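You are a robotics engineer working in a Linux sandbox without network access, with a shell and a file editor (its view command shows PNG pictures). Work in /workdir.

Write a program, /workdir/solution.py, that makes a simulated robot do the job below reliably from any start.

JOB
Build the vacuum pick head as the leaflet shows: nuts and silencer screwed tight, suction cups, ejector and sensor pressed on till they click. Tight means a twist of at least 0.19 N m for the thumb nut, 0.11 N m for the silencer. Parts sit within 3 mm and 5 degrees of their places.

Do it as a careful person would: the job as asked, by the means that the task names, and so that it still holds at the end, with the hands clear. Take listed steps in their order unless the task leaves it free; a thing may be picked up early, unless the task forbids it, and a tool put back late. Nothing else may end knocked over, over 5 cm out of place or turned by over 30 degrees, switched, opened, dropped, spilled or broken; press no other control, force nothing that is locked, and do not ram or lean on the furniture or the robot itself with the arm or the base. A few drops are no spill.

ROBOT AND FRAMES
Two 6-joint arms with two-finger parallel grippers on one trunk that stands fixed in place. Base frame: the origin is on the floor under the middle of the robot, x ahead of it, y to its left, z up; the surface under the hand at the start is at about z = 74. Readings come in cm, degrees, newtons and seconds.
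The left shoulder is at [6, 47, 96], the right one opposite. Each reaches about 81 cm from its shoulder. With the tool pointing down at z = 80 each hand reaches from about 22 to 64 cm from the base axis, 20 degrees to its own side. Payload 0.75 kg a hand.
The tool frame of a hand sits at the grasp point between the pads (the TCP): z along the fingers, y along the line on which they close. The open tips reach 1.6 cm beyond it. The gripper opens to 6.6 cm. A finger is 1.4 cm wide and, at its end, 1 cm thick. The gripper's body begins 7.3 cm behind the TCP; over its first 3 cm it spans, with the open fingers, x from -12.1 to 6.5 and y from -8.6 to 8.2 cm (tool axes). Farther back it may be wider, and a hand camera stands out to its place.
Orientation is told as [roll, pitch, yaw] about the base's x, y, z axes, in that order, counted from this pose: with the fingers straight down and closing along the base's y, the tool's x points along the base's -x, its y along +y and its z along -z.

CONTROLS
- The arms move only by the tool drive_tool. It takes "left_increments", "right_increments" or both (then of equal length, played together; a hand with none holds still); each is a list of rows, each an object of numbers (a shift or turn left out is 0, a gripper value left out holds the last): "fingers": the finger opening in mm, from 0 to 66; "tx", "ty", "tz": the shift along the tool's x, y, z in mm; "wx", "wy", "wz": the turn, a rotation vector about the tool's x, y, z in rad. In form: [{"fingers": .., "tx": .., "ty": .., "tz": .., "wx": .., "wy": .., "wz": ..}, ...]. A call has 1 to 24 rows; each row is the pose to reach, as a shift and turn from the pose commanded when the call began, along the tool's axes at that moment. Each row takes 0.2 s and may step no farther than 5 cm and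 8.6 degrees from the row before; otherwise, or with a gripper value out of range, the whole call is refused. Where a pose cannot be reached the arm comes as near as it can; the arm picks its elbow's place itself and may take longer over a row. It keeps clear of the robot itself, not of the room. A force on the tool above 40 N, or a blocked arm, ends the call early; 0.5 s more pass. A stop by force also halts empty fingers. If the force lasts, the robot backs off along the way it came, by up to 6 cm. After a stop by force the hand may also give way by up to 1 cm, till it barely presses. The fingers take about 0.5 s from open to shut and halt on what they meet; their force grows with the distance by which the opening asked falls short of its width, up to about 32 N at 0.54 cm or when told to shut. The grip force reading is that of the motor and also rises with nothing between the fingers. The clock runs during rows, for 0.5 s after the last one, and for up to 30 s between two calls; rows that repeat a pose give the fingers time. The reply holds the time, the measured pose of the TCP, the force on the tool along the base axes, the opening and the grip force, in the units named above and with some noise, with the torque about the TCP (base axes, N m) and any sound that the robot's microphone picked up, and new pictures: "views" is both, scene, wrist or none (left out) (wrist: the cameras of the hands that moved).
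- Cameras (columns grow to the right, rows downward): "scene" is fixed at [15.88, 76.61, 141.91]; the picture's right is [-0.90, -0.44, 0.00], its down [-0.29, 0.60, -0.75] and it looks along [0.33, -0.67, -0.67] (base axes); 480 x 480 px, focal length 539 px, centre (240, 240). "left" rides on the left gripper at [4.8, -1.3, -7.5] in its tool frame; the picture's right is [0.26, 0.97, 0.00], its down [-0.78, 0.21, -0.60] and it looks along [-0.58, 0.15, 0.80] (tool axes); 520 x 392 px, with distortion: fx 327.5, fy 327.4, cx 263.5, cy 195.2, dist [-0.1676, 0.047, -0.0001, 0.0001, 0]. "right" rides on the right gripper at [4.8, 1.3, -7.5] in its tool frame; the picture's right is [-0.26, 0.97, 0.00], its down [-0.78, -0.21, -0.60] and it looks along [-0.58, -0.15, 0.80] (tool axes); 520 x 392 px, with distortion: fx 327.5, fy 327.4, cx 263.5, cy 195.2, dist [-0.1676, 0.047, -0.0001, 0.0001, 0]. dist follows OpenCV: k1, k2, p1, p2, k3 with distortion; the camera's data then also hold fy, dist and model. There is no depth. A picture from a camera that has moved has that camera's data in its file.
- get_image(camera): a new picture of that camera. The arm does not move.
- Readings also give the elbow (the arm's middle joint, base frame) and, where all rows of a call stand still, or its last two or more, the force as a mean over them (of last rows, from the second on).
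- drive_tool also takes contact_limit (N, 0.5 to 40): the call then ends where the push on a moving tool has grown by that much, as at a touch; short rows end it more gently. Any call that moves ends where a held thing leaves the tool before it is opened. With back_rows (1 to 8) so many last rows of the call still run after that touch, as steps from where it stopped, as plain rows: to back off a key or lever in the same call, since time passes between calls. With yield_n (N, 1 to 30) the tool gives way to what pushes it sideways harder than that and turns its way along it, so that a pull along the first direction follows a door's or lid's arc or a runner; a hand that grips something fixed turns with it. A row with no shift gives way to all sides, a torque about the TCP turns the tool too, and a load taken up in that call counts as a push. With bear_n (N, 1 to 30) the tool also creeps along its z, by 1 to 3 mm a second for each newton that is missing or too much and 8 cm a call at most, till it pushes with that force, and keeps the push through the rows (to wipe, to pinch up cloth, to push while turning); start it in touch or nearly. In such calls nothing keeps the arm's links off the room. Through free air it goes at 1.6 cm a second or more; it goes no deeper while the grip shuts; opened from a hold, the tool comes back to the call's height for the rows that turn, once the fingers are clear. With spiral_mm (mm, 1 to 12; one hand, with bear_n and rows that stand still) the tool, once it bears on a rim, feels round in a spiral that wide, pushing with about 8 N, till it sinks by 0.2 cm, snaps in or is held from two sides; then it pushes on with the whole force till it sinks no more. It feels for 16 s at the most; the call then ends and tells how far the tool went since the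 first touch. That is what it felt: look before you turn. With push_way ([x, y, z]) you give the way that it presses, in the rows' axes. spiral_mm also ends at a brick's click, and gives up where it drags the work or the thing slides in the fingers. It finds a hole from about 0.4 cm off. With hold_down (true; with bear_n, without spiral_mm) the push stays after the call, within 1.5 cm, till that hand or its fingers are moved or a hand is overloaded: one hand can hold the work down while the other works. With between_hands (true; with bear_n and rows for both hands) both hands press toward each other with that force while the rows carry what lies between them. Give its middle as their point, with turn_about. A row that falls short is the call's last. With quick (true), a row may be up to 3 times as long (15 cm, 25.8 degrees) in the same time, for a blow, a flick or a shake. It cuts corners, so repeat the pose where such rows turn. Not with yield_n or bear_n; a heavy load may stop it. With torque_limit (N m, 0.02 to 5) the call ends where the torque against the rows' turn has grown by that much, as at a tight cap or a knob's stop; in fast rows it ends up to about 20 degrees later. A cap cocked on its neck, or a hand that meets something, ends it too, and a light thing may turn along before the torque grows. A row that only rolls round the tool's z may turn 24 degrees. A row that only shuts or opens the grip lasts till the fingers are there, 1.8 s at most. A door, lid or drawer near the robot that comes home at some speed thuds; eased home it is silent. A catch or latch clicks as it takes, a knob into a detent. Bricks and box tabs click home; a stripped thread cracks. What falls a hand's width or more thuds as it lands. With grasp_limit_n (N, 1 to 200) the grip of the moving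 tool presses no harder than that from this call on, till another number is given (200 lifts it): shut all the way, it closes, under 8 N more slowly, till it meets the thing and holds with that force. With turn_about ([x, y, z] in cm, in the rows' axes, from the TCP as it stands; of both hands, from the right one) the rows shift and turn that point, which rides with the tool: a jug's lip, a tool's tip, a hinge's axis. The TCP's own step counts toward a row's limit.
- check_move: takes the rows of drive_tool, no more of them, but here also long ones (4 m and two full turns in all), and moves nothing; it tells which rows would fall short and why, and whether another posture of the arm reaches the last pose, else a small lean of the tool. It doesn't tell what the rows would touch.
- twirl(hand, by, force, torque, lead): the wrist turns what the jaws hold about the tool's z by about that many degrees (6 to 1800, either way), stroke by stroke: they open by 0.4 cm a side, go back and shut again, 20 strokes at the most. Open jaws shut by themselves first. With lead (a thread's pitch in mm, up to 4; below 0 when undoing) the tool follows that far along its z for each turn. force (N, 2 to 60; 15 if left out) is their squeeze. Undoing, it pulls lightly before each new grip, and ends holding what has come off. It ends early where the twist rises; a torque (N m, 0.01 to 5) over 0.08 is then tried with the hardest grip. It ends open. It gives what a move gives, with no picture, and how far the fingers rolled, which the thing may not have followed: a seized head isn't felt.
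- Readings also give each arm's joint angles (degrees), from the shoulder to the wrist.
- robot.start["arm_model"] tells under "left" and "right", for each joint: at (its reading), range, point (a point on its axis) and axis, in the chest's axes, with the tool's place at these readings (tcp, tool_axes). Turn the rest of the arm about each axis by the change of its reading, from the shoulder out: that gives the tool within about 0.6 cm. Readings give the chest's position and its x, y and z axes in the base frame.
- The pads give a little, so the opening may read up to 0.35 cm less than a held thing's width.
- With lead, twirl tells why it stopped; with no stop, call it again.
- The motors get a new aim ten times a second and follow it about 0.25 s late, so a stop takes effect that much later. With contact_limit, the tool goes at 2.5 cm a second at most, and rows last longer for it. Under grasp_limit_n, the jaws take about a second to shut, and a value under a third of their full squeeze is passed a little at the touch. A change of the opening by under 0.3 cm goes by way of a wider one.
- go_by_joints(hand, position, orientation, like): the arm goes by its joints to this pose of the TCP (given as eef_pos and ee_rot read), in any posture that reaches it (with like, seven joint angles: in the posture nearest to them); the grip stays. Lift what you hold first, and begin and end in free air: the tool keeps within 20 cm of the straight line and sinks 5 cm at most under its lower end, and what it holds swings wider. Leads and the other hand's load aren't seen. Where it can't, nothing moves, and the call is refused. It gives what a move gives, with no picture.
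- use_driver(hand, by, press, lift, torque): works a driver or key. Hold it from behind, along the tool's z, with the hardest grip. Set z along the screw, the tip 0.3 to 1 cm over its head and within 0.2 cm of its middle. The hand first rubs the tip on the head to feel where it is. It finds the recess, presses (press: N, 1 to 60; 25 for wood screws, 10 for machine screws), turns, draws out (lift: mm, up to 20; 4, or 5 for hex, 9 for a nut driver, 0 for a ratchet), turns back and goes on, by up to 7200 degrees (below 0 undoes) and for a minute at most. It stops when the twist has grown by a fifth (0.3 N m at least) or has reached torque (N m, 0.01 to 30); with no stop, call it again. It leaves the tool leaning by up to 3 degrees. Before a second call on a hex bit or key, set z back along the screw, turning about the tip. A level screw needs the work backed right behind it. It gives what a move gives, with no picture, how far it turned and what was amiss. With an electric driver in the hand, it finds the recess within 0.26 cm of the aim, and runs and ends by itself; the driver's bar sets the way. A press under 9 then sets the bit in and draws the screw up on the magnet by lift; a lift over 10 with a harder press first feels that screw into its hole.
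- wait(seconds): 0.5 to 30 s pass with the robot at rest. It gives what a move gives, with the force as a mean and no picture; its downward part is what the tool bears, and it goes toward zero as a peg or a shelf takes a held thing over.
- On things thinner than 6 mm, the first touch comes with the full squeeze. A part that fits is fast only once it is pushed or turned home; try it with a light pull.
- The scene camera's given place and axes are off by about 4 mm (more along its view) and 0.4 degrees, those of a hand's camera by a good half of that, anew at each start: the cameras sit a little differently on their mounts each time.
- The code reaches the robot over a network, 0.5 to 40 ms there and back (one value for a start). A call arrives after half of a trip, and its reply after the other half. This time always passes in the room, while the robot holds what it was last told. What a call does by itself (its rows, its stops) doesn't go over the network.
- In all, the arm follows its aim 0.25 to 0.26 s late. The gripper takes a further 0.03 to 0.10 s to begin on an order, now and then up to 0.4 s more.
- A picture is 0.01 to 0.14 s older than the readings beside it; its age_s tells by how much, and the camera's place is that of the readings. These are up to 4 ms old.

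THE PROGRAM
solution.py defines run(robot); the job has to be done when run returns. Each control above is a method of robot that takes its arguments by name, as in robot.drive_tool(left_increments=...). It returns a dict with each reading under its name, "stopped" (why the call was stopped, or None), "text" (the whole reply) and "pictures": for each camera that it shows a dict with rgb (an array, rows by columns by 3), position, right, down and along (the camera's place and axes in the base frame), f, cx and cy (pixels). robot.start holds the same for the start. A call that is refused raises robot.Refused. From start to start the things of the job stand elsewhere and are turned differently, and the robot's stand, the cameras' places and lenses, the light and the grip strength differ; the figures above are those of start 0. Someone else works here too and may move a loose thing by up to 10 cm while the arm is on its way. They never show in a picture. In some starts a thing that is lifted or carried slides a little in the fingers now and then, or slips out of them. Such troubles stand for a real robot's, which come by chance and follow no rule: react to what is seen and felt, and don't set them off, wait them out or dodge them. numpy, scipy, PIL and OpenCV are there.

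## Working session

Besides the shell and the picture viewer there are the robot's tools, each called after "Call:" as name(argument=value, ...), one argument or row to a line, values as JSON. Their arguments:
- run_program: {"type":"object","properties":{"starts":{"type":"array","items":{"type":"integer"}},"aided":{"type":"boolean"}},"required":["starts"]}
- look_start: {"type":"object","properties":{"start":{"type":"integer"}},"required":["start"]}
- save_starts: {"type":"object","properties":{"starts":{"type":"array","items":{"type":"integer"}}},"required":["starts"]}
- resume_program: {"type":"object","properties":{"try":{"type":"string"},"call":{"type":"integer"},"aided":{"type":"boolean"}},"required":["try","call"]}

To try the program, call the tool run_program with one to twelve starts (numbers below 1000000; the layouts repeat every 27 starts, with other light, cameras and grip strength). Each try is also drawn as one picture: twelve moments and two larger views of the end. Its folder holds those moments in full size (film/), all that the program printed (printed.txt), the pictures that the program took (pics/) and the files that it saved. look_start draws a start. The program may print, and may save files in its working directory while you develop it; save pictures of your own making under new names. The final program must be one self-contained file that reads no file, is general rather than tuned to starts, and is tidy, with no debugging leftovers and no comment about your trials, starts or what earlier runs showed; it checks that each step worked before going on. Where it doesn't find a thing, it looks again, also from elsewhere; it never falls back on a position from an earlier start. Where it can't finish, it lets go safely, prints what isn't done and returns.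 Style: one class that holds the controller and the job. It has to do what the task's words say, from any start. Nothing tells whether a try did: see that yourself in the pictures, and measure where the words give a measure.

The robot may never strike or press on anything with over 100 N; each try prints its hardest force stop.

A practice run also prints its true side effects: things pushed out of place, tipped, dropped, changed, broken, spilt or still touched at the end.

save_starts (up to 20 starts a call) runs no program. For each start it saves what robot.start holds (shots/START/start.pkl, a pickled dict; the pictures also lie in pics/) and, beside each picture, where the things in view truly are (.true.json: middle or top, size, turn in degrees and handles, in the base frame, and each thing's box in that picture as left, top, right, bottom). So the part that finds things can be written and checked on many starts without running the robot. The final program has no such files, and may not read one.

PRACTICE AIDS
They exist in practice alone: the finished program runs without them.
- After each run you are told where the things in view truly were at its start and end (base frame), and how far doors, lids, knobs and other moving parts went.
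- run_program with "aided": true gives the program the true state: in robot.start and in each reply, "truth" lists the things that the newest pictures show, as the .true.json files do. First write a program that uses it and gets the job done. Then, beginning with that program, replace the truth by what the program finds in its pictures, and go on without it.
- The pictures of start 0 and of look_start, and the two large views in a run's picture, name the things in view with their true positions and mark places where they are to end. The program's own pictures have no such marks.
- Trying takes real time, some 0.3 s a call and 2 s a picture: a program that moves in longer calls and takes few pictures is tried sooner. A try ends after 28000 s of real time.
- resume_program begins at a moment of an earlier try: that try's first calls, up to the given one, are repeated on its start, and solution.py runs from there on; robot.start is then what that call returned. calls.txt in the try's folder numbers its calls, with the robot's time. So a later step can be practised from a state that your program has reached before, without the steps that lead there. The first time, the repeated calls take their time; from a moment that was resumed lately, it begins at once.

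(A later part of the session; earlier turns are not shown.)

```bash
cd /workdir && cat src/b_vision.py
```

```text
# ---------------------------------------------------------------------------- pictures

BRIGHTER = np.array([0.58, 0.58, 0.58])
BLUER = np.array([-0.8, 0.0, 0.6])
ANY_STEP = np.zeros(3)


@dataclass
class Shot:
    """A picture with the table's grey scaled to 1, and the state of the arm that took it."""
    rgb: np.ndarray
    lens: tuple
    camera: np.ndarray
    hidden: np.ndarray
    hand: str = None
    joints: np.ndarray = None
    reading: np.ndarray = None
    gap: float = 0.0


@dataclass
class Fit:
    """A model's pose, what the edges tell of it, and what share and number of them match."""
    pose: np.ndarray
    information: np.ndarray
    share: float = 0.0
    count: int = 0


def project(lens, points):
    """Pixels of points given in the camera's axes; far off the picture for those out of view."""
    fx, fy, cx, cy, k1, k2 = lens
    plane = points[..., :2] / np.maximum(points[..., 2:], 0.2)
    square = np.minimum((plane ** 2).sum(-1, keepdims=True), 2.0)
    return plane * (1 + k1 * square + k2 * square ** 2) * (fx, fy) + (cx, cy)


def sight_lines(lens, pixels):
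    fx, fy, cx, cy, k1, k2 = lens
    plane = bent = (np.asarray(pixels, float) - (cx, cy)) / (fx, fy)
    for _ in range(10):
        square = (plane ** 2).sum(-1, keepdims=True)
        plane = bent / (1 + k1 * square + k2 * square ** 2)
    return np.concatenate([plane, np.ones_like(plane[..., :1])], -1)


def pixels_of(shot, points):
    return project(shot.lens, carry(inverse(shot.camera), points))


def on_level(shot, pixels, z):
    """Where the lines of sight through these pixels meet the level z."""
    lines = sight_lines(shot.lens, pixels) @ shot.camera[:3, :3].T
    eye = shot.camera[:3, 3]
    return eye + lines * (z - eye[2]) / np.minimum(lines[..., 2:], -1e-3)


def sample(image, pixels, outside=0.0):
    """The image's values at an (n, m, 2) array of pixels."""
    return cv2.remap(image, pixels.astype(np.float32), None, cv2.INTER_LINEAR,
                     borderMode=cv2.BORDER_CONSTANT, borderValue=(outside,) * 3)


def shown(shot, points):
    """Which points lie within the picture and are not hidden in it."""
    return sample(shot.hidden, pixels_of(shot, points)[None], 1)[0] == 0


def paint_hull(mask, pixels):
    corners = np.clip(pixels * 8, -2e4, 2e4).astype(np.int32)
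    cv2.fillConvexPoly(mask, cv2.convexHull(corners), 1, shift=3)


def grown(mask, pixels):
    return cv2.dilate(mask, np.ones((2 * pixels + 1,) * 2, np.uint8))


def top_view(shot, low, high, z, step):
    """The picture redrawn as a map of the level z, indexed [x, y], and where it is known."""
    x, y = np.meshgrid(np.arange(low[0], high[0], step), np.arange(low[1], high[1], step),
                       indexing="ij")
    pixels = pixels_of(shot, np.stack([x, y, np.full_like(x, z)], -1))
    return sample(shot.rgb, pixels), sample(shot.hidden, pixels, 1) == 0


def trace_edges(shot, seen, tangents, steps, reach):
    """Looks for the picture's edge across each model edge, within reach pixels.

    Going to the left of its tangent, as seen by the camera, an edge must show the given step in
    colour. Returns the pixels found, the normals, which were in view and which were found.
    """
    pixels = project(shot.lens, seen)
    along = unit(project(shot.lens, seen + 0.01 * tangents) - pixels)
    normals = np.c_[along[:, 1], -along[:, 0]]
    pitch = max(0.5, reach / 12)
    offsets = np.arange(-round(reach / pitch) - 3, round(reach / pitch) + 4) * pitch
    track = pixels[:, None] + offsets[:, None] * normals[:, None]
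    colours = sum(sample(shot.rgb, track + side * along[:, None]) for side in (-1, 0, 1)) / 3
    covered = sample(shot.hidden, track, 1) > 0
    change = colours[:, 4:] - colours[:, :-4]
    strength = norm(change)
    wrong = np.einsum("nsc,nc->ns", change, steps) < 0.15 * strength * norm(steps)[:, None]
    tints = steps - steps.mean(1, keepdims=True)
    tinted = np.einsum("nsc,nc->ns", colours / (colours.mean(2, keepdims=True) + 0.1), tints)
    wrong &= tinted[:, 4:] - tinted[:, :-4] < 0.03
    middle = strength[:, 1:-1]
    peak = (middle >= strength[:, :-2]) & (middle > strength[:, 2:]) & (middle > 0.035)
    peak &= ~(wrong[:, 1:-1] | covered[:, 1:-5] | covered[:, 5:-1])
    merit = peak * np.sqrt(middle) * np.exp(-0.7 * (offsets[3:-3] / reach) ** 2)
    best, rows = merit.argmax(1), np.arange(len(seen))
    before, at, after = (strength[rows, best + i] for i in range(3))
    fine = 0.5 * (before - after) / np.minimum(before - 2 * at + after, -1e-9)
    found = pixels + (offsets[best + 3] + pitch * fine)[:, None] * normals
    centre = len(offsets) // 2
    in_view = ~covered[:, centre - 2:centre + 3].any(1) & (seen[:, 2] > 1)
    return found, normals, in_view, in_view & peak[rows, best]


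def match_edges(shot, edges_of, pose, reach):
    """Model points with a picture edge near them, those edges, and how many points are in view."""
    local = inverse(shot.camera) @ pose
    points, tangents, steps = edges_of(shot, pose)
    if not len(points):
        return points, points[:, :2], points[:, :2], 0
    found, normals, in_view, good = trace_edges(
        shot, carry(local, points), tangents @ local[:3, :3].T, steps, reach)
    return points[good], found[good], normals[good], in_view.sum()


def fit_model(shots, edges_of, guess, prior, reaches):
    """Moves a model till its edges lie on those of the pictures.

    edges_of(shot, pose) gives the points, tangents and colour steps of the edges that a shot
    would show; prior is the information that ties the pose to the guess.
    """
    fit = Fit(guess, np.zeros((6, 6)))
    for reach in reaches:
        matches = [match_edges(shot, edges_of, fit.pose, reach) for shot in shots]
        scale = max(0.4, reach / 4)
        for _ in range(3):
            fit.information, counts = np.zeros((6, 6)), []
            pull = -prior @ vector_of(inverse(guess) @ fit.pose)
            for shot, (points, found, normals, _) in zip(shots, matches):
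                local = inverse(shot.camera) @ fit.pose
                seen = carry(local, points)
                pixels = project(shot.lens, seen)
                misses = ((found - pixels) * normals).sum(1)
                nudged = project(shot.lens, seen + 1e-3 * local[:3, :3].T[:, None])
                slopes = ((nudged - pixels) * normals).sum(2).T / 1e-3
                slopes = np.c_[np.cross(points, slopes), slopes]
                weights = 1 / (scale ** 2 + misses ** 2)
                fit.information += slopes.T @ (slopes * weights[:, None])
                pull += slopes.T @ (weights * misses)
                allowed = 0.45 + 0.2 * reach + 0.025 * shot.lens[0] / norm(seen)
                counts.append(int((np.abs(misses) < allowed).sum()))
            fit.pose = fit.pose @ motion(np.linalg.solve(fit.information + prior, pull))
        fit.count = sum(counts)
        fit.share = np.mean([count / max(match[3], 20) for count, match in zip(counts, matches)])
    return fit


def line_edge(start, end, step, spacing=0.5):
    start, end = np.asarray(start, float), np.asarray(end, float)
    count = max(2, int(norm(end - start) / spacing))
    points = start + (end - start) * (np.arange(count)[:, None] + 1) / (count + 1)
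    return points, np.tile(unit(end - start), (count, 1)), np.tile(step, (count, 1))


def ring_of(radius, count=8):
    """Points on a level circle about the origin."""
    angles = np.arange(count) * 2 * np.pi / count
    return radius * np.c_[np.cos(angles), np.sin(angles), np.zeros(count)]


def circle_edge(centre, radius, step, count=20):
    """A level circle; step is the change of colour into it, seen from above."""
    spokes = ring_of(1.0, count)
    return np.add(centre, radius * spokes), np.cross(UP, spokes), np.tile(step, (count, 1))


def rectangle_edges(low, high, z, step, spacing=0.5):
    corners = [(low[0], low[1], z), (high[0], low[1], z), (high[0], high[1], z),
               (low[0], high[1], z)]
    return [line_edge(corners[i - 1], corners[i], step, spacing) for i in range(4)]


def joined(edges):
    return tuple(np.concatenate(column) for column in zip(*edges))


def chosen(edges, which):
    return tuple(column[which] for column in edges)
```

```bash
cd /workdir && cat runs/035_start150/notes.txt | cut -c1-200 | sed -n '150,215p'
```

```text
[463]   caught 1.25 0.88 [0. 0.] TRUE [ 5.31 -0.38 -2.68]
[469]   load 7.11 [ 0.31 -0.01 -0.74] 82 45 0.63 (53, 82) H [ 1.31 -0.01  1.72] true-est [ 4.73 -0.29 -0.02] tilt 9/0
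[469]   SLID to [ 1.62 -0.02  0.98] False
[469]   body [ 0.01 -0.13  0.03] 43 0.9
[479]   caught 1.93 1.52 [ 0.17 -0.07] TRUE [ 5.32 -0.32 -2.5 ]
[481]   caught 1.87 1.52 [0. 0.] TRUE [ 5.43 -0.28 -2.57]
[483]   caught 1.84 1.52 [0. 0.] TRUE [ 5.44 -0.3  -2.6 ]
[486]   caught 1.83 1.36 [ 0.04 -0.05] TRUE [ 5.45 -0.3  -2.6 ]
[488]   caught 1.81 1.36 [0. 0.] TRUE [ 5.49 -0.57 -2.62]
[490]   caught 1.76 1.36 [0. 0.] TRUE [ 5.51 -0.57 -2.67]
[493] SETBACK the strip does not go home 
[495]   load 0.49 [-0.06 -0.03 -0.16] 54 35 0.41 (46, 54) H [ 1.62 -0.02  0.98] true-est [ 4.87 -0.32 -0.26] tilt 10/1
[523]   body [ 0.07 -0.01 -0.09] 654 0.6
[523] survey lea(79,13,0.0 m0.74) ste(48,39,-0.0 m0.89) fit(41,-22,0.0 m0.95) str(54,-24,-0.0 m0.85) str(69,20,1.0 t42 m0.82) cup(32,9,0.0 m1.00) cup(27,48,0.1 m0.99) eje(39,-10,-0.1 m0.97) cup(29,35,
[526]   body [-0.09  0.    0.06] 428 0.74
[526]   sits strip [-0.01 -0.02  0.36] 0.51 55 true [ 5.11 -2.92  4.8 ] tilt 10 yaw 0
[528]   body [ 0.07  0.01 -0.  ] 835 0.72
[528]   sits strip [-0.04 -0.06  0.44] 0.38 88 true [ 5.11 -2.92  4.8 ] tilt 10 yaw 0
[531]   body [-0.01  0.03  0.  ] 1149 0.66
[531]   sits strip [-0.02  0.04  0.96] 0.34 124 true [ 5.11 -2.92  4.8 ] tilt 10 yaw 0
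[536] SETBACK the strip is not where it was 
[561]   body [ 0.18  0.   -0.07] 796 0.54
[561]   body [ 0.17  0.   -0.07] 799 0.54
[566]   body [1.83 0.01 0.39] 814 0.68
[566] survey lea(79,13,0.0 m0.76) ste(48,39,0.1 m0.71) fit(41,-22,0.0 m0.95) str(54,-24,0.0 m0.83) str(43,17,0.3 m0.38) cup(27,48,-0.0 m1.00) eje(39,-10,0.0 m1.00) cup(29,35,0.0 m0.99) cup(32,9,0.0 m0
[570] inspect strip [42.89 16.97 74.7 ] 
[570] SHIFT strip right cost 3.7 lean 0/27 grip [0.   0.   1.75] -> [ 48. -42.  74.] 1.0
[573]   sight strip [ 0.02 -0.32 -0.03] 2.6 36 0.25
[573] SETBACK the strip is not where it was 
[602]   body [ 0.14  0.09 -0.07] 831 0.62
[602] survey lea(79,13,0.0 m0.74) ste(48,39,0.0 m0.86) fit(41,-22,-0.0 m0.97) str(54,-24,0.1 m0.86) str(50,17,0.0 m0.28) cup(29,35,-0.1 m1.00) eje(39,-10,0.1 m0.99) cup(32,9,-0.1 m0.99) cup(27,48,0.0 
[607] SETBACK the strip is not where it was 
[632]   body [-0.13 -0.11  0.  ] 671 0.62
[632] survey lea(79,13,0.0 m0.78) ste(48,39,-0.1 m0.96) fit(41,-22,0.0 m0.95) str(54,-24,0.0 m0.85) str(42,17,0.5 m0.42) cup(27,48,0.0 m1.00) cup(32,9,-0.0 m0.99) cup(29,35,-0.0 m0.96) eje(39,-10,-0.2
[636] SETBACK the strip is not where it was 
[662]   body [0.13 0.05 0.01] 791 0.52
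[662]   body [0.13 0.05 0.01] 788 0.52
[666]   body [ 1.85 -0.    0.39] 800 0.66
[666] survey lea(79,13,0.0 m0.75) ste(48,39,0.1 m0.78) fit(41,-22,-0.0 m0.95) str(54,-24,-0.0 m0.84) str(43,17,0.0 m0.41) cup(27,48,-0.0 m1.00) eje(39,-10,0.0 m0.99) cup(32,9,0.0 m0.99) cup(29,35,0.0 
[671] inspect strip [43.33 17.28 74.4 ] str(42,17,1.7 t42 m0.75)
[671] SWEEP inf []
[671] SETBACK the strip lies out of reach 
[697]   body [ 0.07  0.07 -0.11] 832 0.63
[697] survey lea(79,13,0.0 m0.73) ste(48,39,0.1 m0.80) fit(41,-22,-0.0 m0.97) str(54,-24,0.1 m0.86) str(50,17,0.4 t2 m0.29) eje(39,-10,0.0 m0.98) cup(29,35,-0.1 m0.98) cup(27,48,0.0 m0.98) cup(32,9,-0
[701] SETBACK the strip is not where it was 
[726]   body [-0.12 -0.08  0.04] 677 0.62
[726] survey lea(79,13,0.0 m0.76) ste(48,39,-0.1 m0.98) fit(41,-22,0.0 m0.94) str(54,-24,0.0 m0.85) str(51,17,0.0 m0.30) cup(32,9,0.0 m1.00) eje(39,-10,-0.1 m0.99) cup(27,48,0.0 m0.98) cup(29,35,0.0 m
[731] SETBACK the strip is not where it was 
[756]   body [0.27 0.07 0.  ] 799 0.54
[756]   body [0.27 0.07 0.  ] 803 0.54
[761]   body [ 1.86 -0.01  0.42] 834 0.69
[761] survey lea(79,13,0.0 m0.75) ste(48,39,0.1 m0.81) fit(41,-22,-0.0 m0.94) str(54,-24,0.0 m0.83) str(44,17,0.0 m0.40) cup(27,48,0.0 m1.00) eje(39,-10,0.0 m1.00) cup(32,9,0.0 m0.99) cup(29,35,0.0 m0
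[766] inspect strip [43.6  17.25 74.4 ] 
[766] SHIFT strip left cost 3.7 lean 0/25 grip [0.   0.   1.75] -> [46. 56. 74.] 1.0
[770]   sight strip [0. 0. 0.] 0.0 0 0.0
[770] SETBACK the strip is not where it was 
[799]   body [ 0.13  0.13 -0.13] 823 0.61
[799] survey lea(79,14,0.0 m0.74) ste(48,39,0.1 m0.80) fit(41,-22,-0.1 m0.95) str(54,-24,0.1 m0.86) str(41,16,1.5 t36 m0.53) eje(39,-10,-0.0 m0.99) cup(29,35,-0.0 m0.99) cup(32,9,-0.1 m0.98) cup(27,48
[803] SETBACK the strip is not where it was 
[828]   body [-0.12 -0.09  0.04] 687 0.64
[828] survey lea(79,13,0.0 m0.76) ste(48,39,-0.0 m0.86) fit(41,-22,-0.0 m0.95) str(54,-24,0.1 m0.85) str(42,25,1.9 t33 m0.31) eje(39,-10,-0.1 m0.99) cup(32,9,0.0 m0.99) cup(27,48,0.0 m0.98) cup(29,35,
[833] SETBACK the strip is not where it was 
[834] real 2697 s, cpu 635 s
```

```bash
cd /workdir && cat src/d_ctrl.py
```

```text
# ---------------------------------------------------------------------------- controller and job

# Rows of x, y on the hand's own side, height over the table, yaw and lean.
OVERVIEW = ((22, 48, 30, 0, -10), (22, 28, 30, 0, -10), (22, 8, 30, 0, -10), (40, 6, 25, -15, 10),
            (48, 20, 25, 0, 10), (50, 44, 25, 0, 10))
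BODY_TURNS = (0, -8, 8, -16, 16, -24, 24, -36, 36, -50, 50, -65, 65, -80, 80)
STROKE, GRIP_PLAY, STRADDLE = 150 * DEG, 10 * DEG, 5.4
# Where a part is tried on its seat after each look: outward from the shoulder, and across.
PECKS = (((0, 0), (-0.17, 0), (0.17, 0)), ((0, 0), (0, 0.17), (0, -0.17)),
         ((0, 0), (-0.3, 0.14), (0.3, -0.14), (-0.3, -0.14), (0.3, 0.14)))


class Unfinished(Exception):
    """The job cannot go on."""


class Setback(Exception):
    """One attempt at a step has failed; the step may be tried again."""


# A step has also failed where its pictures or poses leave the fitting without an answer.
FAILURES = (Setback, ValueError, cv2.error)


@dataclass
class Load:
    """A part in a hand: its pose in the tool's axes, and that pose as the camera last saw it."""
    hand: str
    kind: Kind
    width: float
    pose: np.ndarray
    seen: np.ndarray


@dataclass
class Move:
    """How a part is to be taken, and the rest that it goes to, unless it goes to its seat."""
    cost: float
    hand: str
    grasp: int
    spin: int
    rest: np.ndarray


class PickHeadBuilder:
    """Calibrates both arms on the body, finds the parts and mounts them in the leaflet's order."""

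    def __init__(self, robot):
        self.robot = robot
        self.state = dict(robot.start)
        self.random = np.random.default_rng(0)
        self.shoulder = {hand: np.add(robot.start["chest position"],
                                      robot.start["arm_model"][hand]["point"][1])
                         for hand in HANDS}
        self.aim = {hand: self.resting_aim(hand) for hand in HANDS}
        self.stated_mount = {
            hand: inverse(self.reading(hand)) @ self.stated_camera(robot.start["pictures"][hand])
            for hand in HANDS}
        self.mount = dict(self.stated_mount)
        self.offsets = {hand: np.zeros(6) for hand in HANDS}
        self.grey = {name: self.table_grey(picture["rgb"])
                     for name, picture in robot.start["pictures"].items()}
        self.lens, self.blind = {}, {}
        for hand in HANDS:
            shot = self.shot_from(hand, robot.start["pictures"][hand])
            self.lens[hand], self.blind[hand] = shot.lens, grown(shot.hidden, 6)
            cv2.rectangle(self.blind[hand], (0, 0), shot.hidden.shape[::-1], 1, 30)
        self.body = None
        self.table = ((20.0, -65.0, 0.0), (79.0, 65.0, 0.0))
        self.fixtures = [Thing(UNSEEN, flat_pose(60, 0, -90 * DEG))]
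        self.loose = []
        self.begun, self.filled, self.pushed, self.finished = [], [], [], []
        self.load, self.dropped = None, []
        self.opening = {hand: self.gap(hand) for hand in HANDS}
        self.sounds = ""
        self.surveys = self.patience = 0
        self.in_doubt = True

    # ------------------------------------------------------------------------ readings

    def call(self, control, **arguments):
        reply = getattr(self.robot, control)(**arguments)
        self.state.update(reply)
        self.sounds += "".join(line for line in reply["text"].splitlines() if "heard" in line)
        return reply

    def reading(self, hand):
        """The tool's pose as the motors tell it."""
        pose = shift(*self.state[hand + "_eef_pos"])
        pose[:3, :3] = Rotation.from_euler("xyz", self.state[hand + "_ee_rot"], True).as_matrix()
        return pose @ TOOL_DOWN

    def resting_aim(self, hand):
        """The likely command of an arm at rest: the pose read, less the arm's sag."""
        joints = arm_joints(self.shoulder[hand], self.reading(hand))
        return arm_chain(self.shoulder[hand], joints - (0, 0.72 * DEG, 0, 0, 0, 0))[0]

    def joints(self, hand):
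        angles = np.delete(self.state[hand + "_joint angles"], 2) * DEG
        angles[[0, 3, 5]] *= -SIDE[hand]
        return angles

    def gap(self, hand):
        return self.state[hand + "_finger_gap"]

    def holds(self, hand):
        return self.load is not None and self.load.hand == hand

    def corrected(self, hand, joints, reading):
        """The true pose of the tool for this reading."""
        true, read = (arm_chain(self.shoulder[hand], joints + extra)[0]
                      for extra in (self.offsets[hand], 0))
        return true @ inverse(read) @ reading

    def tool(self, hand):
        return self.corrected(hand, self.joints(hand), self.reading(hand))

    def joints_for(self, hand, tools):
        """What the joints read when the tool truly has this pose, or these poses."""
        return arm_joints(self.shoulder[hand], tools) - self.offsets[hand]

    def posture_cost(self, hand, tools):
        """How awkward tool poses are for an arm; infinite where it does not reach them."""
        joints = self.joints_for(hand, tools)
        _, _, elbow, roll, pitch, spin = np.moveaxis(joints, -1, 0) / DEG
        spare = np.minimum(joints - JOINT_LOW, JOINT_HIGH - joints).min(-1) / DEG
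        lean = 1 + tools[..., 2, 2]
        cost = (4 * lean + 25 * excess(lean, 0.45) + (excess(52, elbow) / 20) ** 2
                + (excess(32, pitch) / 14) ** 2 + (excess(np.abs(roll), 30) / 50) ** 2
                + (spin / 250) ** 2 + excess(3, spare))
        return np.where((spare > 0) & (lean < 0.6), cost, np.inf)

    # ------------------------------------------------------------------------ pictures

    @staticmethod
    def stated_camera(picture):
        pose = shift(*picture["position"])
        axes = np.array([picture[axis] for axis in ("right", "down", "along")]).T
        pose[:3, :3] = Rotation.from_matrix(axes).as_matrix()
        return pose

    @staticmethod
    def table_grey(rgb):
        """The commonest colour among a picture's brighter pixels."""
        colours = rgb[::4, ::4].reshape(-1, 3).astype(float)
        colours = colours[colours.mean(1) > 0.55 * np.percentile(colours.mean(1), 90)]
        grey = np.median(colours, 0)
        for width in (40, 25, 15, 15):
            weights = np.exp(-(norm(colours - grey) / width) ** 2) + 1e-12
            grey = weights @ colours / weights.sum()
        return grey

    def shot_from(self, name, picture):
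        rgb = (picture["rgb"] / self.grey[name]).astype(np.float32)
        lens = (picture["f"], picture.get("fy", picture["f"]), picture["cx"], picture["cy"],
                *picture.get("dist", (0, 0))[:2])
        if name not in HANDS:
            return Shot(rgb, lens, self.stated_camera(picture), np.zeros(rgb.shape[:2], np.uint8))
        hidden = finger_mask(lens, rgb.shape[:2], self.mount[name], self.gap(name), 2)
        return Shot(rgb, lens, self.tool(name) @ self.mount[name], hidden, name,
                    self.joints(name), self.reading(name), self.gap(name))

    def look(self, name):
        return self.shot_from(name, self.call("get_image", camera=name)["pictures"][name])

    # ------------------------------------------------------------------------ motion

    def send(self, hand, steps, fingers, **options):
        """Commands these small motions from the present aim, one a row."""
        rows = [dict(zip(("wx", "wy", "wz", "tx", "ty", "tz"),
                         map(float, step * np.array([1, 1, 1, 10, 10, 10])))) for step in steps]
        if fingers is not None:
            rows[0]["fingers"] = float(np.clip(10 * fingers, 0, 66))
            self.opening[hand] = fingers or self.opening[hand]
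        try:
            reply = self.call("drive_tool", **{hand + "_increments": rows}, **options)
        except self.robot.Refused as refusal:
            raise Setback(f"a move was refused: {refusal}") from refusal
        if "hand out of reach" in reply["text"] and not reply["stopped"]:
            reply = dict(reply, stopped="a pose is out of reach")
        if not reply["stopped"]:
            self.aim[hand] = self.aim[hand] @ motion(steps[-1])
        elif "commanded pose is now the measured one" in reply["stopped"]:
            self.aim[hand] = self.reading(hand)
        else:
            self.aim[hand] = self.resting_aim(hand)
        if self.holds(hand) and self.gap(hand) < self.load.width - 0.7:
            self.dropped.append(self.load.kind)
            self.load = replace(self.load, width=self.gap(hand)) if self.gap(hand) > 0.3 else None
            raise Setback(f"the {self.dropped[-1].name} has slipped")
        return reply

    def drive(self, hand, aims, fingers=None, **options):
        """Commands these poses, one a row; returns the reply of the last call."""
        for first in range(0, len(aims), 20):
            steps = [vector_of(inverse(self.aim[hand]) @ aim) for aim in aims[first:first + 20]]
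            reply = self.send(hand, steps, fingers, **options)
            if reply["stopped"]:
                break
        return reply

    def roll(self, hand, angle, **options):
        """Turns the last joint alone to this angle."""
        way = angle - arm_joints(self.shoulder[hand], self.aim[hand])[5]
        angles = np.r_[np.linspace(0, way, 2 + int(abs(way) / (23.5 * DEG)))[1:], way]
        return self.send(hand, np.outer(angles, (0, 0, 1, 0, 0, 0)), None, **options)

    def follow(self, hand, path, pace=4.0, rest=1, push=None, **options):
        """Leads the joints along a path of readings, at pace cm a row, allowing for friction.

        With push, a force in base axes, the commands end as far beyond the path as gives that
        force. Without, the way is free, and what the joints miss corrects the known command.
        """
        shoulder = self.shoulder[hand]
        place = self.joints_for(hand, self.tool(hand))
        command = arm_joints(shoulder, self.aim[hand])
        stations, moved = [command], np.zeros(6, bool)
        for goal in path:
            moving = np.abs(goal - place) > SMALLEST_TRIM
            command = np.where(moving, goal + joint_lead(goal, goal > place), command)
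            place, moved = np.where(moving, goal, place), moved | moving
            stations.append(command)
        if push is not None:
            stations.append(command + self.levers(hand)[3:].T @ push / JOINT_STIFFNESS)
        reply = self.drive(hand, self.rows_along(hand, stations, pace, rest), **options)
        if push is None and not reply["stopped"]:
            miss = self.joints_for(hand, self.tool(hand)) - place
            miss -= 0.6 * np.clip(miss, -JOINT_SCATTER, JOINT_SCATTER)
            self.aim[hand] = arm_chain(shoulder, command + miss * moved)[0]
        return reply

    def rows_along(self, hand, stations, pace, rest):
        """Poses along a path of joint commands, no farther apart than a row may step."""
        dense = np.concatenate([np.linspace(a, b, 2 + int(np.abs(b - a).max() / (1.0 * DEG)))[1:]
                                for a, b in zip(stations, stations[1:])])
        poses = [self.aim[hand]] + [arm_chain(self.shoulder[hand], joints)[0] for joints in dense]
        rows = [poses[0]]
        for pose, following in zip(poses[1:], poses[2:]):
            step = inverse(rows[-1]) @ following
            if norm(step[:3, 3]) > pace or np.trace(step) < 2 + 2 * np.cos(8.3 * DEG):
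                rows.append(pose)
        return rows[1:] + [poses[-1]] * (1 + rest)

    def slide(self, hand, tool, pace=2.0, **options):
        """Moves the tool straight to a nearby pose."""
        start = self.tool(hand)
        whole = vector_of(inverse(start) @ tool)
        count = 1 + int(max(norm(whole[3:]) / 1.5, norm(whole[:3]) / (6 * DEG)))
        path = self.joints_for(hand, np.array([start @ motion(whole * (i + 1) / count)
                                               for i in range(count)]))
        if np.isnan(path).any():
            raise Setback("a pose is out of reach")
        return self.follow(hand, path, pace, **options)

    def settle(self, hand, tool, across=0.06, upright=0.2, tries=6):
        """Trims the joints till the tool truly rests at the pose.

        Once height and lean are right, only the joints with little friction are used. It gives
        up where something bears the hand.
        """
        for attempt in range(tries + 1):
            now = self.tool(hand)
            miss = np.r_[vector_of(tool @ inverse(now))[:3], tool[:3, 3] - now[:3, 3]]
            roughly = abs(miss[5]) < upright and norm(miss[:2]) < 1.1 * DEG
            if roughly and norm(miss[3:5]) < across and abs(miss[2]) < (0.2 + 3 * across) * DEG:
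                return True
            if attempt == tries or self.state[hand + "_contact_force"][2] > 14:
                return False
            place = self.joints_for(hand, now)
            free, rows = ([0, 4, 5], [2, 3, 4]) if roughly else (list(range(6)),) * 2
            change = np.zeros(6)
            change[free] = np.linalg.solve(self.levers(hand)[np.ix_(rows, free)], miss[rows])
            if not np.abs(change).max() < 12 * DEG:
                raise Setback("the arm does not come to its pose")
            if self.follow(hand, [place + change], 2.0, 0)["stopped"]:
                return False

    def reach(self, hand, tool, across, upright, tries=3, pace=2.0):
        """Brings the tool straight to a nearby pose in free air, and trims it there."""
        stopped = self.slide(hand, tool, pace)["stopped"]
        if not stopped:
            self.settle(hand, tool, across, upright, tries)
        if stopped or norm((tool - self.tool(hand))[:3, 3]) > 0.8:
            raise Setback("the hand did not get to its place")

    def descend(self, hand, tool, across):
        """Comes down to a pose close over something, in steps that cannot overshoot it."""
        for height in (1.5, 0.6):
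            if self.tool(hand)[2, 3] > tool[2, 3] + height + 0.5:
                self.slide(hand, shift(z=height) @ tool)
        self.reach(hand, tool, across, 0.25)

    def bear_down(self, hand, force):
        """Presses down harder by this force, without a move aside."""
        return self.follow(hand, [], 0.3, 2, -force * UP)

    def wiggle(self, hand, size):
        """Stirs and twists the tool about its place, by the joints that have little friction."""
        angles = np.arange(1, 17) * np.pi / 4
        ways = size * np.c_[3 * DEG * np.sin(1.5 * angles), np.cos(angles), np.sin(angles)]
        joints = np.tile(arm_joints(self.shoulder[hand], self.aim[hand]), (18, 1))
        joints[:16, [0, 4, 5]] += np.linalg.solve(self.levers(hand)[2:5, [0, 4, 5]], ways.T).T
        return self.drive(hand, [arm_chain(self.shoulder[hand], row)[0] for row in joints])

    def levers(self, hand):
        """The tool's small motion about its own place for a radian of each joint, as columns."""
        tool, screws = arm_chain(self.shoulder[hand], self.joints(hand) + self.offsets[hand])
        return adjoint(shift(*-tool[:3, 3])) @ screws

    def relax(self, hand):
        """Commands the pose that the arm has, so that it presses on nothing."""
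        joints = self.joints_for(hand, self.tool(hand))
        leads = joint_lead(joints, True) + joint_lead(joints, False)
        sag = (0, 0.28 * leads[1], 0.14 * DEG, 0, 0, 0)
        stations = [arm_joints(self.shoulder[hand], self.aim[hand]), joints + sag]
        self.drive(hand, self.rows_along(hand, stations, 1.0, 0))

    def set_fingers(self, hand, gap, squeeze=200):
        return self.drive(hand, [self.aim[hand]] * 2, fingers=gap, grasp_limit_n=squeeze)

    def way_is_clear(self, hand, tools):
        """Whether a path soon rises above the parts, and keeps off all that is known."""
        load = points_of(self.load) if self.holds(hand) else ()
        wide = self.gap(hand) if self.holds(hand) else 6.6
        places = tools[:, :3, 3]
        for things, wanted, slope in (([], 9.5, 0.6), (self.things(), 2.5, 0.2)):
            room = gripper_room(tools, min(self.gap(hand), 4), wide, things, wanted, load)
            ends = [room[end] + slope * norm((places - places[end])[:, :2]) for end in (0, -1)]
            if (room < np.minimum(np.minimum(*ends), wanted) - 0.5).any():
                return False
        return True

    def swing_to(self, hand, tool, **options):
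        """Moves the tool to a pose by the joints, the shoulder lifting it as far as is needed."""
        shoulder, offsets = self.shoulder[hand], self.offsets[hand]
        start, end = self.joints_for(hand, np.array([self.tool(hand), tool]))
        if np.isnan(end).any():
            raise Setback("a pose is out of reach")
        lifts = sorted(product((0, 5, 10, 16, 24, 34), repeat=2), key=sum)
        for first, last in DEG * np.multiply.outer(lifts, (0, -1, 0, 0, 0, 0)):
            path = [start, start + first, end + last, end]
            joints = np.concatenate([np.linspace(a, b, 2 + int(np.abs(b - a).max() / (3 * DEG)))
                                     for a, b in zip(path, path[1:])])
            if self.way_is_clear(hand, np.array([arm_chain(shoulder, row + offsets)[0]
                                                 for row in joints])):
                break
        else:
            note("no clear way")  #D
            path = [start, start + first / 2, end + last / 2, end]
        reply = self.follow(hand, path[1:], **options)
        if reply["stopped"]:
            raise Setback("the arm was stopped on its way: " + reply["stopped"])

    def park(self, hand):
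        """Takes a hand out of the other one's way, over its own side of the table."""
        rest = leaning_tool(*self.shoulder[hand][:2] + (24, 0), TABLE + 26)
        if norm(self.tool(hand)[:3, 3] - rest[:3, 3]) > 4:
            self.swing_to(hand, rest)

    def travel(self, hand, tool, **options):
        self.park(HANDS[1 - HANDS.index(hand)])
        self.swing_to(hand, tool, **options)

    # ------------------------------------------------------------------------ vantage points

    def vantages(self, hand, points, distances, count):
        """Tool poses in free air that show the points; their lines of sight, shares and costs."""
        target, draw = points.mean(0), partial(self.random.uniform, size=count)
        angles = np.c_[draw(-180, 180), draw(0, 55), draw(-180, 180)]
        tools = np.tile(np.eye(4), (count, 1, 1))
        tools[:, :3, :3] = Rotation.from_euler("ZYZ", angles, True).as_matrix() @ TOOL_DOWN[:3, :3]
        lines = unit(sight_lines(self.lens[hand], np.c_[draw(215, 305), draw(70, 230)]))
        lines = np.einsum("nij,nj->ni", (tools @ self.mount[hand])[:, :3, :3], lines)
        tools[:, :3, 3] = (target - lines * draw(*distances)[:, None]
                           - (tools @ self.mount[hand])[:, :3, 3])
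        costs = self.posture_cost(hand, tools)
        good = np.flatnonzero(np.isfinite(costs) & (lines[:, 2] < -0.55))[:200]
        good = good[(gripper_room(tools[good], 4.0, 6.6, self.things(), 3.0) > 2.5)
                    & (tools[good, 2, 3] > TABLE + 8.5)]
        cameras = tools[good] @ self.mount[hand]
        pixels = project(self.lens[hand], carry_all(np.linalg.inv(cameras), points))
        shares = (sample(self.blind[hand], pixels, 1) == 0).mean(1) if len(good) else good
        return tools[good], lines[good], shares, costs[good]

    def view(self, points, distances, earlier=(), slope=60 * DEG, hands=HANDS):
        """Takes a picture of the points from about this slope, and unlike the earlier ones."""
        target, choices = points.mean(0), []
        for hand in [shot.hand for shot in earlier[:1]] or hands:
            tools, lines, shares, costs = self.vantages(hand, points, distances, 2500)
            rays = target - lines[:, None] * np.arange(3.5, 12)[:, None]
            blocked = (1 - room_at(self.things(), rays, 1.0).min(1)).clip(0, 1)
            costs += 8 * (1 - shares) + 3 * blocked
            costs += 2.5 * np.abs(np.arcsin(-lines[:, 2]) - slope)
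            costs += 0.6 * np.abs(self.joints_for(hand, tools) - self.joints(hand)).max(1)
            for shot in earlier:
                costs += 7 * excess(0.6, norm(lines - unit(target - shot.camera[:3, 3])))
            choices += [(cost, hand, tool) for cost, tool in zip(costs, tools)]
        if not choices:
            raise Setback("a place cannot be looked at")
        _, hand, tool = min(choices, key=lambda choice: choice[0])
        self.travel(hand, tool, fingers=6.6)
        return self.look(hand)

    def views(self, points, distances):
        first = self.view(points, distances)
        return [first, self.view(points, distances, [first])]

    # ------------------------------------------------------------------------ calibration

    def camera_of(self, shot):
        """Where the camera was for a shot, by the calibration as it now stands."""
        return self.corrected(shot.hand, shot.joints, shot.reading) @ self.mount[shot.hand]

    def calibration_slopes(self, hand, joints, body):
        """How the body's pose, as seen, changes with joint offsets, camera mount and body."""
        tool, screws = arm_chain(self.shoulder[hand], joints + self.offsets[hand])
        slopes = np.zeros((6, 27))
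        first = 12 * HANDS.index(hand)
        slopes[:, first:first + 6] = -adjoint(inverse(body)) @ screws
        slopes[:, first + 6:first + 12] = -adjoint(inverse(body) @ tool @ self.mount[hand])
        slopes[2:5, 24:] = np.eye(3)
        return slopes

    def solve_calibration(self, views, finger_fits):
        """Fits joint offsets, camera mounts and the body's place to all views of the body.

        Returns the covariance of the result and each view's misfit.
        """
        joint_prior = np.diag(1 / (np.array([1.5, 1.0, 1.5, 3.0, 3.0, 3.0]) * DEG) ** 2)
        mount_prior = firmness(0.25 * DEG, (0.15, 0.15, 0.35))
        for _ in range(8):
            information, pull, misfits = np.zeros((27, 27)), np.zeros(27), []
            information[24:, 24:] = np.diag([10, 0.05, 0.05])
            for first, hand in zip((0, 12), HANDS):
                arm, mount = slice(first, first + 6), slice(first + 6, first + 12)
                information[arm, arm] += joint_prior
                pull[arm] -= joint_prior @ self.offsets[hand]
                ties = [(self.stated_mount[hand], mount_prior)] + finger_fits[hand]
                for target, weight in ties:
                    information[mount, mount] += weight
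                    pull[mount] += weight @ vector_of(inverse(self.mount[hand]) @ target)
            for shot, local, weight in views:
                miss = vector_of(inverse(self.body) @ self.camera_of(shot) @ local)
                slopes = self.calibration_slopes(shot.hand, shot.joints, self.body)
                misfits.append(np.sqrt(miss @ weight @ miss / 6))
                weight = weight / (1 + (misfits[-1] / 3) ** 2)
                information += slopes.T @ weight @ slopes
                pull += slopes.T @ weight @ miss
            change = np.linalg.solve(information, pull)
            for first, hand in zip((0, 12), HANDS):
                self.offsets[hand] = self.offsets[hand] + change[first:first + 6]
                self.mount[hand] = self.mount[hand] @ motion(change[first + 6:first + 12])
            self.body = self.body @ motion(np.r_[0, 0, change[24:], 0])
        return np.linalg.inv(information), np.array(misfits)

    def fit_fingers(self, shot):
        """The camera's mount as the outline of the fingers shows it, and its information."""
        bare = replace(shot, camera=np.eye(4), hidden=np.zeros_like(shot.hidden))
        fit = fit_model([bare], finger_edges, inverse(self.mount[shot.hand]),
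                        firmness(0.3 * DEG, 0.4), (14, 8, 4, 2, 2))
        if fit.share < 0.6:
            return []
        spread = np.linalg.inv(fit.information + firmness(5 * DEG, 5.0))
        spread += np.linalg.inv(firmness(0.5 * DEG, 0.04))
        to_camera = adjoint(fit.pose)
        return [(inverse(fit.pose), np.linalg.inv(to_camera @ spread @ to_camera.T))]

    def sight_body(self, shot, spread, search):
        """The body's pose in the axes of a camera known only to this spread, and its weight."""
        camera = self.camera_of(shot)
        shots, guess = [replace(shot, camera=camera)], self.body
        if search:
            yaws = bearing(self.body[:3, 0]) + np.arange(-12, 13, 3) * DEG
            guess, _ = search_body(shots, self.body[:3, 3], 12, yaws)
        prior = np.linalg.inv(spread + np.linalg.inv(firmness(1 * DEG, 1.0 if search else 0.3)))
        fit = fit_model(shots, partial(body_edges, details=False), guess, prior, (16, 10, 6, 4))
        fit = fit_model(shots, body_edges, fit.pose, firmness(10 * DEG, 5.0), (5, 3, 2, 2))
        if fit.share < 0.6 or fit.count < 100:
            return []
        local = inverse(camera) @ fit.pose
        to_body = adjoint(inverse(local))
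        spread = to_body @ np.linalg.inv(firmness(0.06 * DEG, 0.03)) @ to_body.T
        spread += 2 * np.linalg.inv(fit.information + firmness(10 * DEG, 5.0))
        return [(shot, local, np.linalg.inv(spread))]

    def locate_body(self, shots):
        """Finds the body roughly; tells whether the shots show it."""
        body, merit = search_body(shots, (45, 0), 36, np.arange(0, 360, 6) * DEG)
        note("body", body[:2, 3], bearing(body[:3, 0]) / DEG, merit)  #D
        self.body = body if merit > 0.45 else None
        return merit > 0.45

    def calibrate(self):
        """Learns how far the joints' readings and the cameras' stated places are off."""
        shots, views, finger_fits = [], [], {hand: [] for hand in HANDS}
        covariance, _ = self.solve_calibration(views, finger_fits)
        for hand in sorted(HANDS, key=lambda name: -SIDE[name] * self.body[1, 3]):
            for _ in range(14):
                good = sum(shot.hand == hand for shot, _, _ in views)
                tools, _, shares, costs = self.vantages(hand, self.outline(), (24, 46), 6000)
                tools = tools[(shares >= min(0.9, shares.max(initial=0))) & (costs < 4)]
                if good == 7 or not len(tools):
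                    break
                slopes = [self.calibration_slopes(hand, joints, self.body)
                          for joints in self.joints_for(hand, tools)]
                spreads = [slope @ covariance @ slope.T for slope in slopes]
                gains = np.linalg.slogdet(np.eye(6) + firmness(0.15 * DEG, 0.06) @ spreads)[1]
                choice = np.argmax(gains - 0.04 * norm(tools[:, :3, 3] - self.body[:3, 3]))
                self.travel(hand, tools[choice], fingers=6.6 if good < 5 else 4.0)
                shots.append(self.look(hand))
                finger_fits[hand] += self.fit_fingers(shots[-1])
                views += self.sight_body(shots[-1], spreads[choice], True)
                covariance, _ = self.solve_calibration(views, finger_fits)
        views = [view for shot in shots for view in self.sight_body(shot, np.zeros((6, 6)), False)]
        _, misfits = self.solve_calibration(views, finger_fits)
        note("calibrated", len(shots), misfits, self.body[:2, 3], bearing(self.body[:3, 0]) / DEG, [self.offsets[h] / DEG for h in HANDS])  #D
        return all(sum(misfit < 3.5 for (shot, _, _), misfit in zip(views, misfits)
                       if shot.hand == hand) >= 5 for hand in HANDS)
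```

```bash
cd /workdir && for s in 141 152; do echo "=== $s"; awk '/DROP nut/{f=1} f' runs/035_start$s/notes.txt | grep -a -v -E "body \[|survey" | cut -c1-190 | head -60; done
```

```text
=== 141
[445] DROP nut [-0.56  0.53  9.36]
[447] SETBACK the nut has slipped 
[472] second pass nut nut(30,-65,0.5 t44 m0.71) nut(59,58,0.7 t57 m0.42) nut(52,-65,0.0 m0.41) nut(64,60,0.1 m0.39)
[477] second pass nut 
[477] inspect nut [ 29.67 -64.58  75.05] nut(30,-65,0.5 t44 m0.71)
[477] CHANNEL 0 [1] 2.01 0.4 right [[-4.53 -2.85  2.62]
 [14.67 -2.85  2.62]]
[489]   cleared [14.72 -3.08  2.61] [5.1, 5.6, -3.6]
[492] SETBACK the nut is not where it was 
[520] second pass nut nut(36,-65,0.6 t57 m0.69) nut(50,-65,0.4 t40 m0.56) nut(47,-65,0.5 t48 m0.53) nut(58,-33,0.6 t48 m0.50)
[525] second pass nut 
[525] inspect nut [ 35.88 -65.05  75.  ] nut(36,-65,0.6 t57 m0.69)
[525] CHANNEL 0 [-1] 6.44 0.22 left [[  3.34  -2.85   2.41]
 [-15.86  -2.85   2.41]]
[538]   cleared [-15.65  -2.97   2.41] [6.7, -4.7, -4.1]
[541] SETBACK the nut is not where it was 
[569] second pass nut nut(35,-65,0.5 t40 m0.58) nut(59,-32,1.5 t93 m0.39) nut(57,-33,1.3 t88 m0.39) nut(74,-16,-0.1 m0.35)
[573] second pass nut 
[573] inspect nut [ 35.43 -64.69  75.03] nut(35,-65,0.5 t40 m0.58)
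[573] CHANNEL 0 [1] 2.01 0.4 right [[-4.53 -2.85  2.62]
 [14.67 -2.85  2.62]]
[587]   cleared [14.47 -2.9   2.5 ] [4.5, 4.6, -4.0]
[590] SETBACK the nut is not where it was 
[618] second pass nut nut(29,-64,0.5 t43 m0.58) nut(74,-15,-0.1 m0.53) nut(64,60,0.1 m0.43) nut(67,-65,0.5 t46 m0.41)
[623] second pass nut nut(27,-60,1.3 t89 m0.19)
[623] inspect nut [ 29.29 -64.48  75.02] nut(29,-64,0.5 t43 m0.58)
[623] CHANNEL 0 [-1] 6.45 0.22 left [[  3.34  -2.85   2.41]
 [-15.86  -2.85   2.41]]
[636]   cleared [-15.73  -3.06   2.39] [7.8, -6.2, -3.7]
[639] SETBACK the nut is not where it was 
[672] second pass nut 
[672] inspect nut [28.39 59.56 75.17] nut(28,60,0.6 t42 m0.53)
[672] CHANNEL 0 [1] 2.01 0.4 right [[-4.53 -2.85  2.62]
 [14.67 -2.85  2.62]]
[687]   cleared [14.6  -3.03  2.56] [4.4, 5.5, -3.6]
[690] SETBACK the nut is not where it was 
[718] second pass nut nut(35,-64,-0.0 m0.50) nut(59,-33,1.4 t94 m0.46) nut(34,58,0.8 t47 m0.30) nut(75,-16,-0.0 m0.30)
[718] CHANNEL 0 [-1] 6.46 0.22 left [[  3.34  -2.85   2.41]
 [-15.86  -2.85   2.41]]
[730]   cleared [-15.95  -3.12   2.31] [7.4, -6.5, -4.0]
[733] SETBACK no nut is to be seen 
[765] second pass nut 
[765] inspect nut [ 48.13 -32.42  75.27] eje(52,-29,-0.0 m0.99)
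[765] CHANNEL 0 [1] 2.01 0.4 right [[-4.53 -2.85  2.62]
 [14.67 -2.85  2.62]]
[776]   cleared [14.71 -2.95  2.65] [4.3, 4.9, -3.3]
[779] SETBACK the nut is not where it was 
[807] second pass nut nut(37,-65,0.6 t56 m0.70) nut(51,-65,0.4 t41 m0.58) nut(48,-65,0.9 t54 m0.56) nut(38,-20,2.0 t180 m0.53)
[812] second pass nut 
[812] inspect nut [ 37.43 -65.08  74.97] nut(37,-65,0.6 t56 m0.70)
[812] CHANNEL 0 [-1] 6.44 0.22 left [[  3.34  -2.85   2.41]
 [-15.86  -2.85   2.41]]
[826]   cleared [-15.93  -3.04   2.55] [7.5, -6.7, -3.9]
[829] SETBACK the nut is not where it was 
[857] second pass nut nut(35,-65,0.5 t49 m0.50) nut(34,59,1.2 t88 m0.26) nut(75,57,1.4 t89 m0.19)
[857] CHANNEL 0 [1] 2.01 0.4 right [[-4.53 -2.85  2.62]
 [14.67 -2.85  2.62]]
[868]   cleared [14.55 -2.89  2.74] [4.4, 4.7, -2.5]
[871] SETBACK no nut is to be seen 
[899] second pass nut nut(65,59,0.5 t35 m0.45) nut(60,58,0.6 t56 m0.43) nut(52,-65,-0.0 m0.42) nut(67,-65,0.6 t44 m0.35)
=== 152
[429] DROP nut [0.04 0.9  9.25]
[431] SETBACK the nut has slipped 
[456] second pass nut nut(58,59,1.0 t79 m0.50) nut(58,-65,1.2 t84 m0.36) nut(50,-28,0.1 m0.36) nut(77,58,-0.1 m0.30)
[456] CHANNEL 0 [-1] 6.17 0.21 left [[  3.92  -2.73   2.84]
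 [-15.28  -2.73   2.84]]
[467]   cleared [-14.91  -2.75   2.91] [5.7, -5.6, -3.9]
[470] SETBACK no nut is to be seen 
[498] second pass nut nut(40,16,1.3 t90 m0.74) nut(26,-64,0.5 t44 m0.69) nut(65,60,0.3 t36 m0.54) nut(58,59,1.0 t74 m0.48)
[503] second pass nut nut(39,16,1.3 t91 m0.82)
[503] inspect nut [39.52 15.84 75.27] nut(39,16,1.3 t91 m0.82)
[503] SHIFT nut left cost 12.6 lean 38/53 grip [0.   0.76 1.94] -> [ 28. -14.  74.] 1.0
[505]   sight nut [-0.18 -0.05  0.02] 0.9 91 0.91
[510] SETBACK the hand did not get to its place 
[543] inspect nut [39.06 14.25 74.6 ] nut(39,15,1.2 t94 m0.47)
[543] SHIFT nut left cost 17.1 lean 82/11 grip [0.   1.24 1.11] -> [27.47 11.47 75.27] 0.0
[545]   sight nut [ 0.02  0.11 -0.04] 11.7 48 0.46
[549]   sight nut [-0.06 -0.08  0.02] 0.6 32 0.32
[549] SETBACK the nut is not where it was 
[581] second pass nut nut(68,-27,-0.0 m0.43) nut(66,-23,1.4 t99 m0.33) nut(70,-21,-0.0 m0.28) nut(73,-29,0.1 m0.21)
[581] inspect nut [ 71.73 -24.62  74.84] sil(65,-20,1.3 t92 m0.40) nut(69,-22,0.5 t43 m0.33)
[581] CHANNEL 0 [1] 2.16 0.4 right [[-4.53 -2.85  2.62]
 [14.67 -2.85  2.62]]
[596]   cleared [14.54 -2.72  2.61] [5.8, 5.0, -3.9]
[599] SETBACK the nut is not where it was 
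[627] second pass nut nut(40,14,1.2 t89 m0.82) nut(26,-64,0.5 t45 m0.69) nut(65,60,0.2 m0.53) nut(59,59,0.6 t42 m0.47)
[631] inspect nut [39.69 14.36 75.24] nut(39,13,1.3 t96 m0.47)
[631] SHIFT nut left cost 25.7 lean 90/16 grip [-0.32  1.21  0.75] -> [28.   12.75 75.27] 0.0
[633]   sight nut [ 0.04  0.09 -0.05] 7.3 41 0.51
[638]   sight nut [-0.05  0.02  0.03] 3.8 38 0.48
[638]   at grasp [-0.09 -0.01 -0.05] true-est [-0.36  1.53  0.02] tilt 90/95
[639]   shut 0.94 1.5
[639] SETBACK the fingers did not close on the part as they should 
[672] second pass nut 
[672] inspect nut [38.84 12.73 75.41] nut(39,13,-0.1 m0.45)
[672] SHIFT nut left cost 6.3 lean 0/0 grip [0.  0.  2.2] -> [28. -4. 74.] 1.0
[674]   sight nut [-0.1   0.01  0.04] 0.0 30 0.3
[674] SETBACK the nut is not where it was 
[702] second pass nut nut(39,14,1.3 t89 m0.69) nut(58,-65,1.0 t81 m0.37) nut(30,58,-0.0 m0.34) nut(49,-28,-0.1 m0.31)
[707] second pass nut nut(39,14,1.3 t91 m0.83)
[707] inspect nut [39.4  14.41 75.3 ] nut(39,14,1.3 t91 m0.83)
[707] SHIFT nut left cost 14.2 lean 38/53 grip [0.   0.76 1.94] -> [ 28. -14.  74.] 1.0
[709]   sight nut [-0.14 -0.07  0.05] 1.3 91 0.91
[711] SETBACK the arm does not come to its pose 
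[739] second pass nut nut(39,14,1.2 t91 m0.83) nut(26,-64,0.5 t45 m0.73) nut(65,60,0.6 t36 m0.51) nut(68,-66,-0.0 m0.46)
[744] second pass nut nut(39,14,1.3 t91 m0.80)
[744] inspect nut [39.47 14.49 75.16] nut(39,14,1.3 t91 m0.80)
[744] SHIFT nut left cost 14.1 lean 38/53 grip [0.   0.76 1.94] -> [ 28. -14.  74.] 1.0
[746]   sight nut [-0.13 -0.04  0.03] 0.9 92 0.92
[750] SETBACK the arm does not come to its pose 
[783] inspect nut [39.22 12.94 75.28] nut(39,13,-0.1 m0.49)
[783] SHIFT nut left cost 6.3 lean 0/0 grip [0.  0.  2.2] -> [28. -4. 74.] 1.0
[785]   sight nut [ 0.07 -0.14  0.02] 0.1 47 0.47
[788]   sight nut [-0.05  0.06 -0.04] 0.0 44 0.44
[788] SETBACK the nut is not where it was 
[792] real 2611 s, cpu 703 s
```

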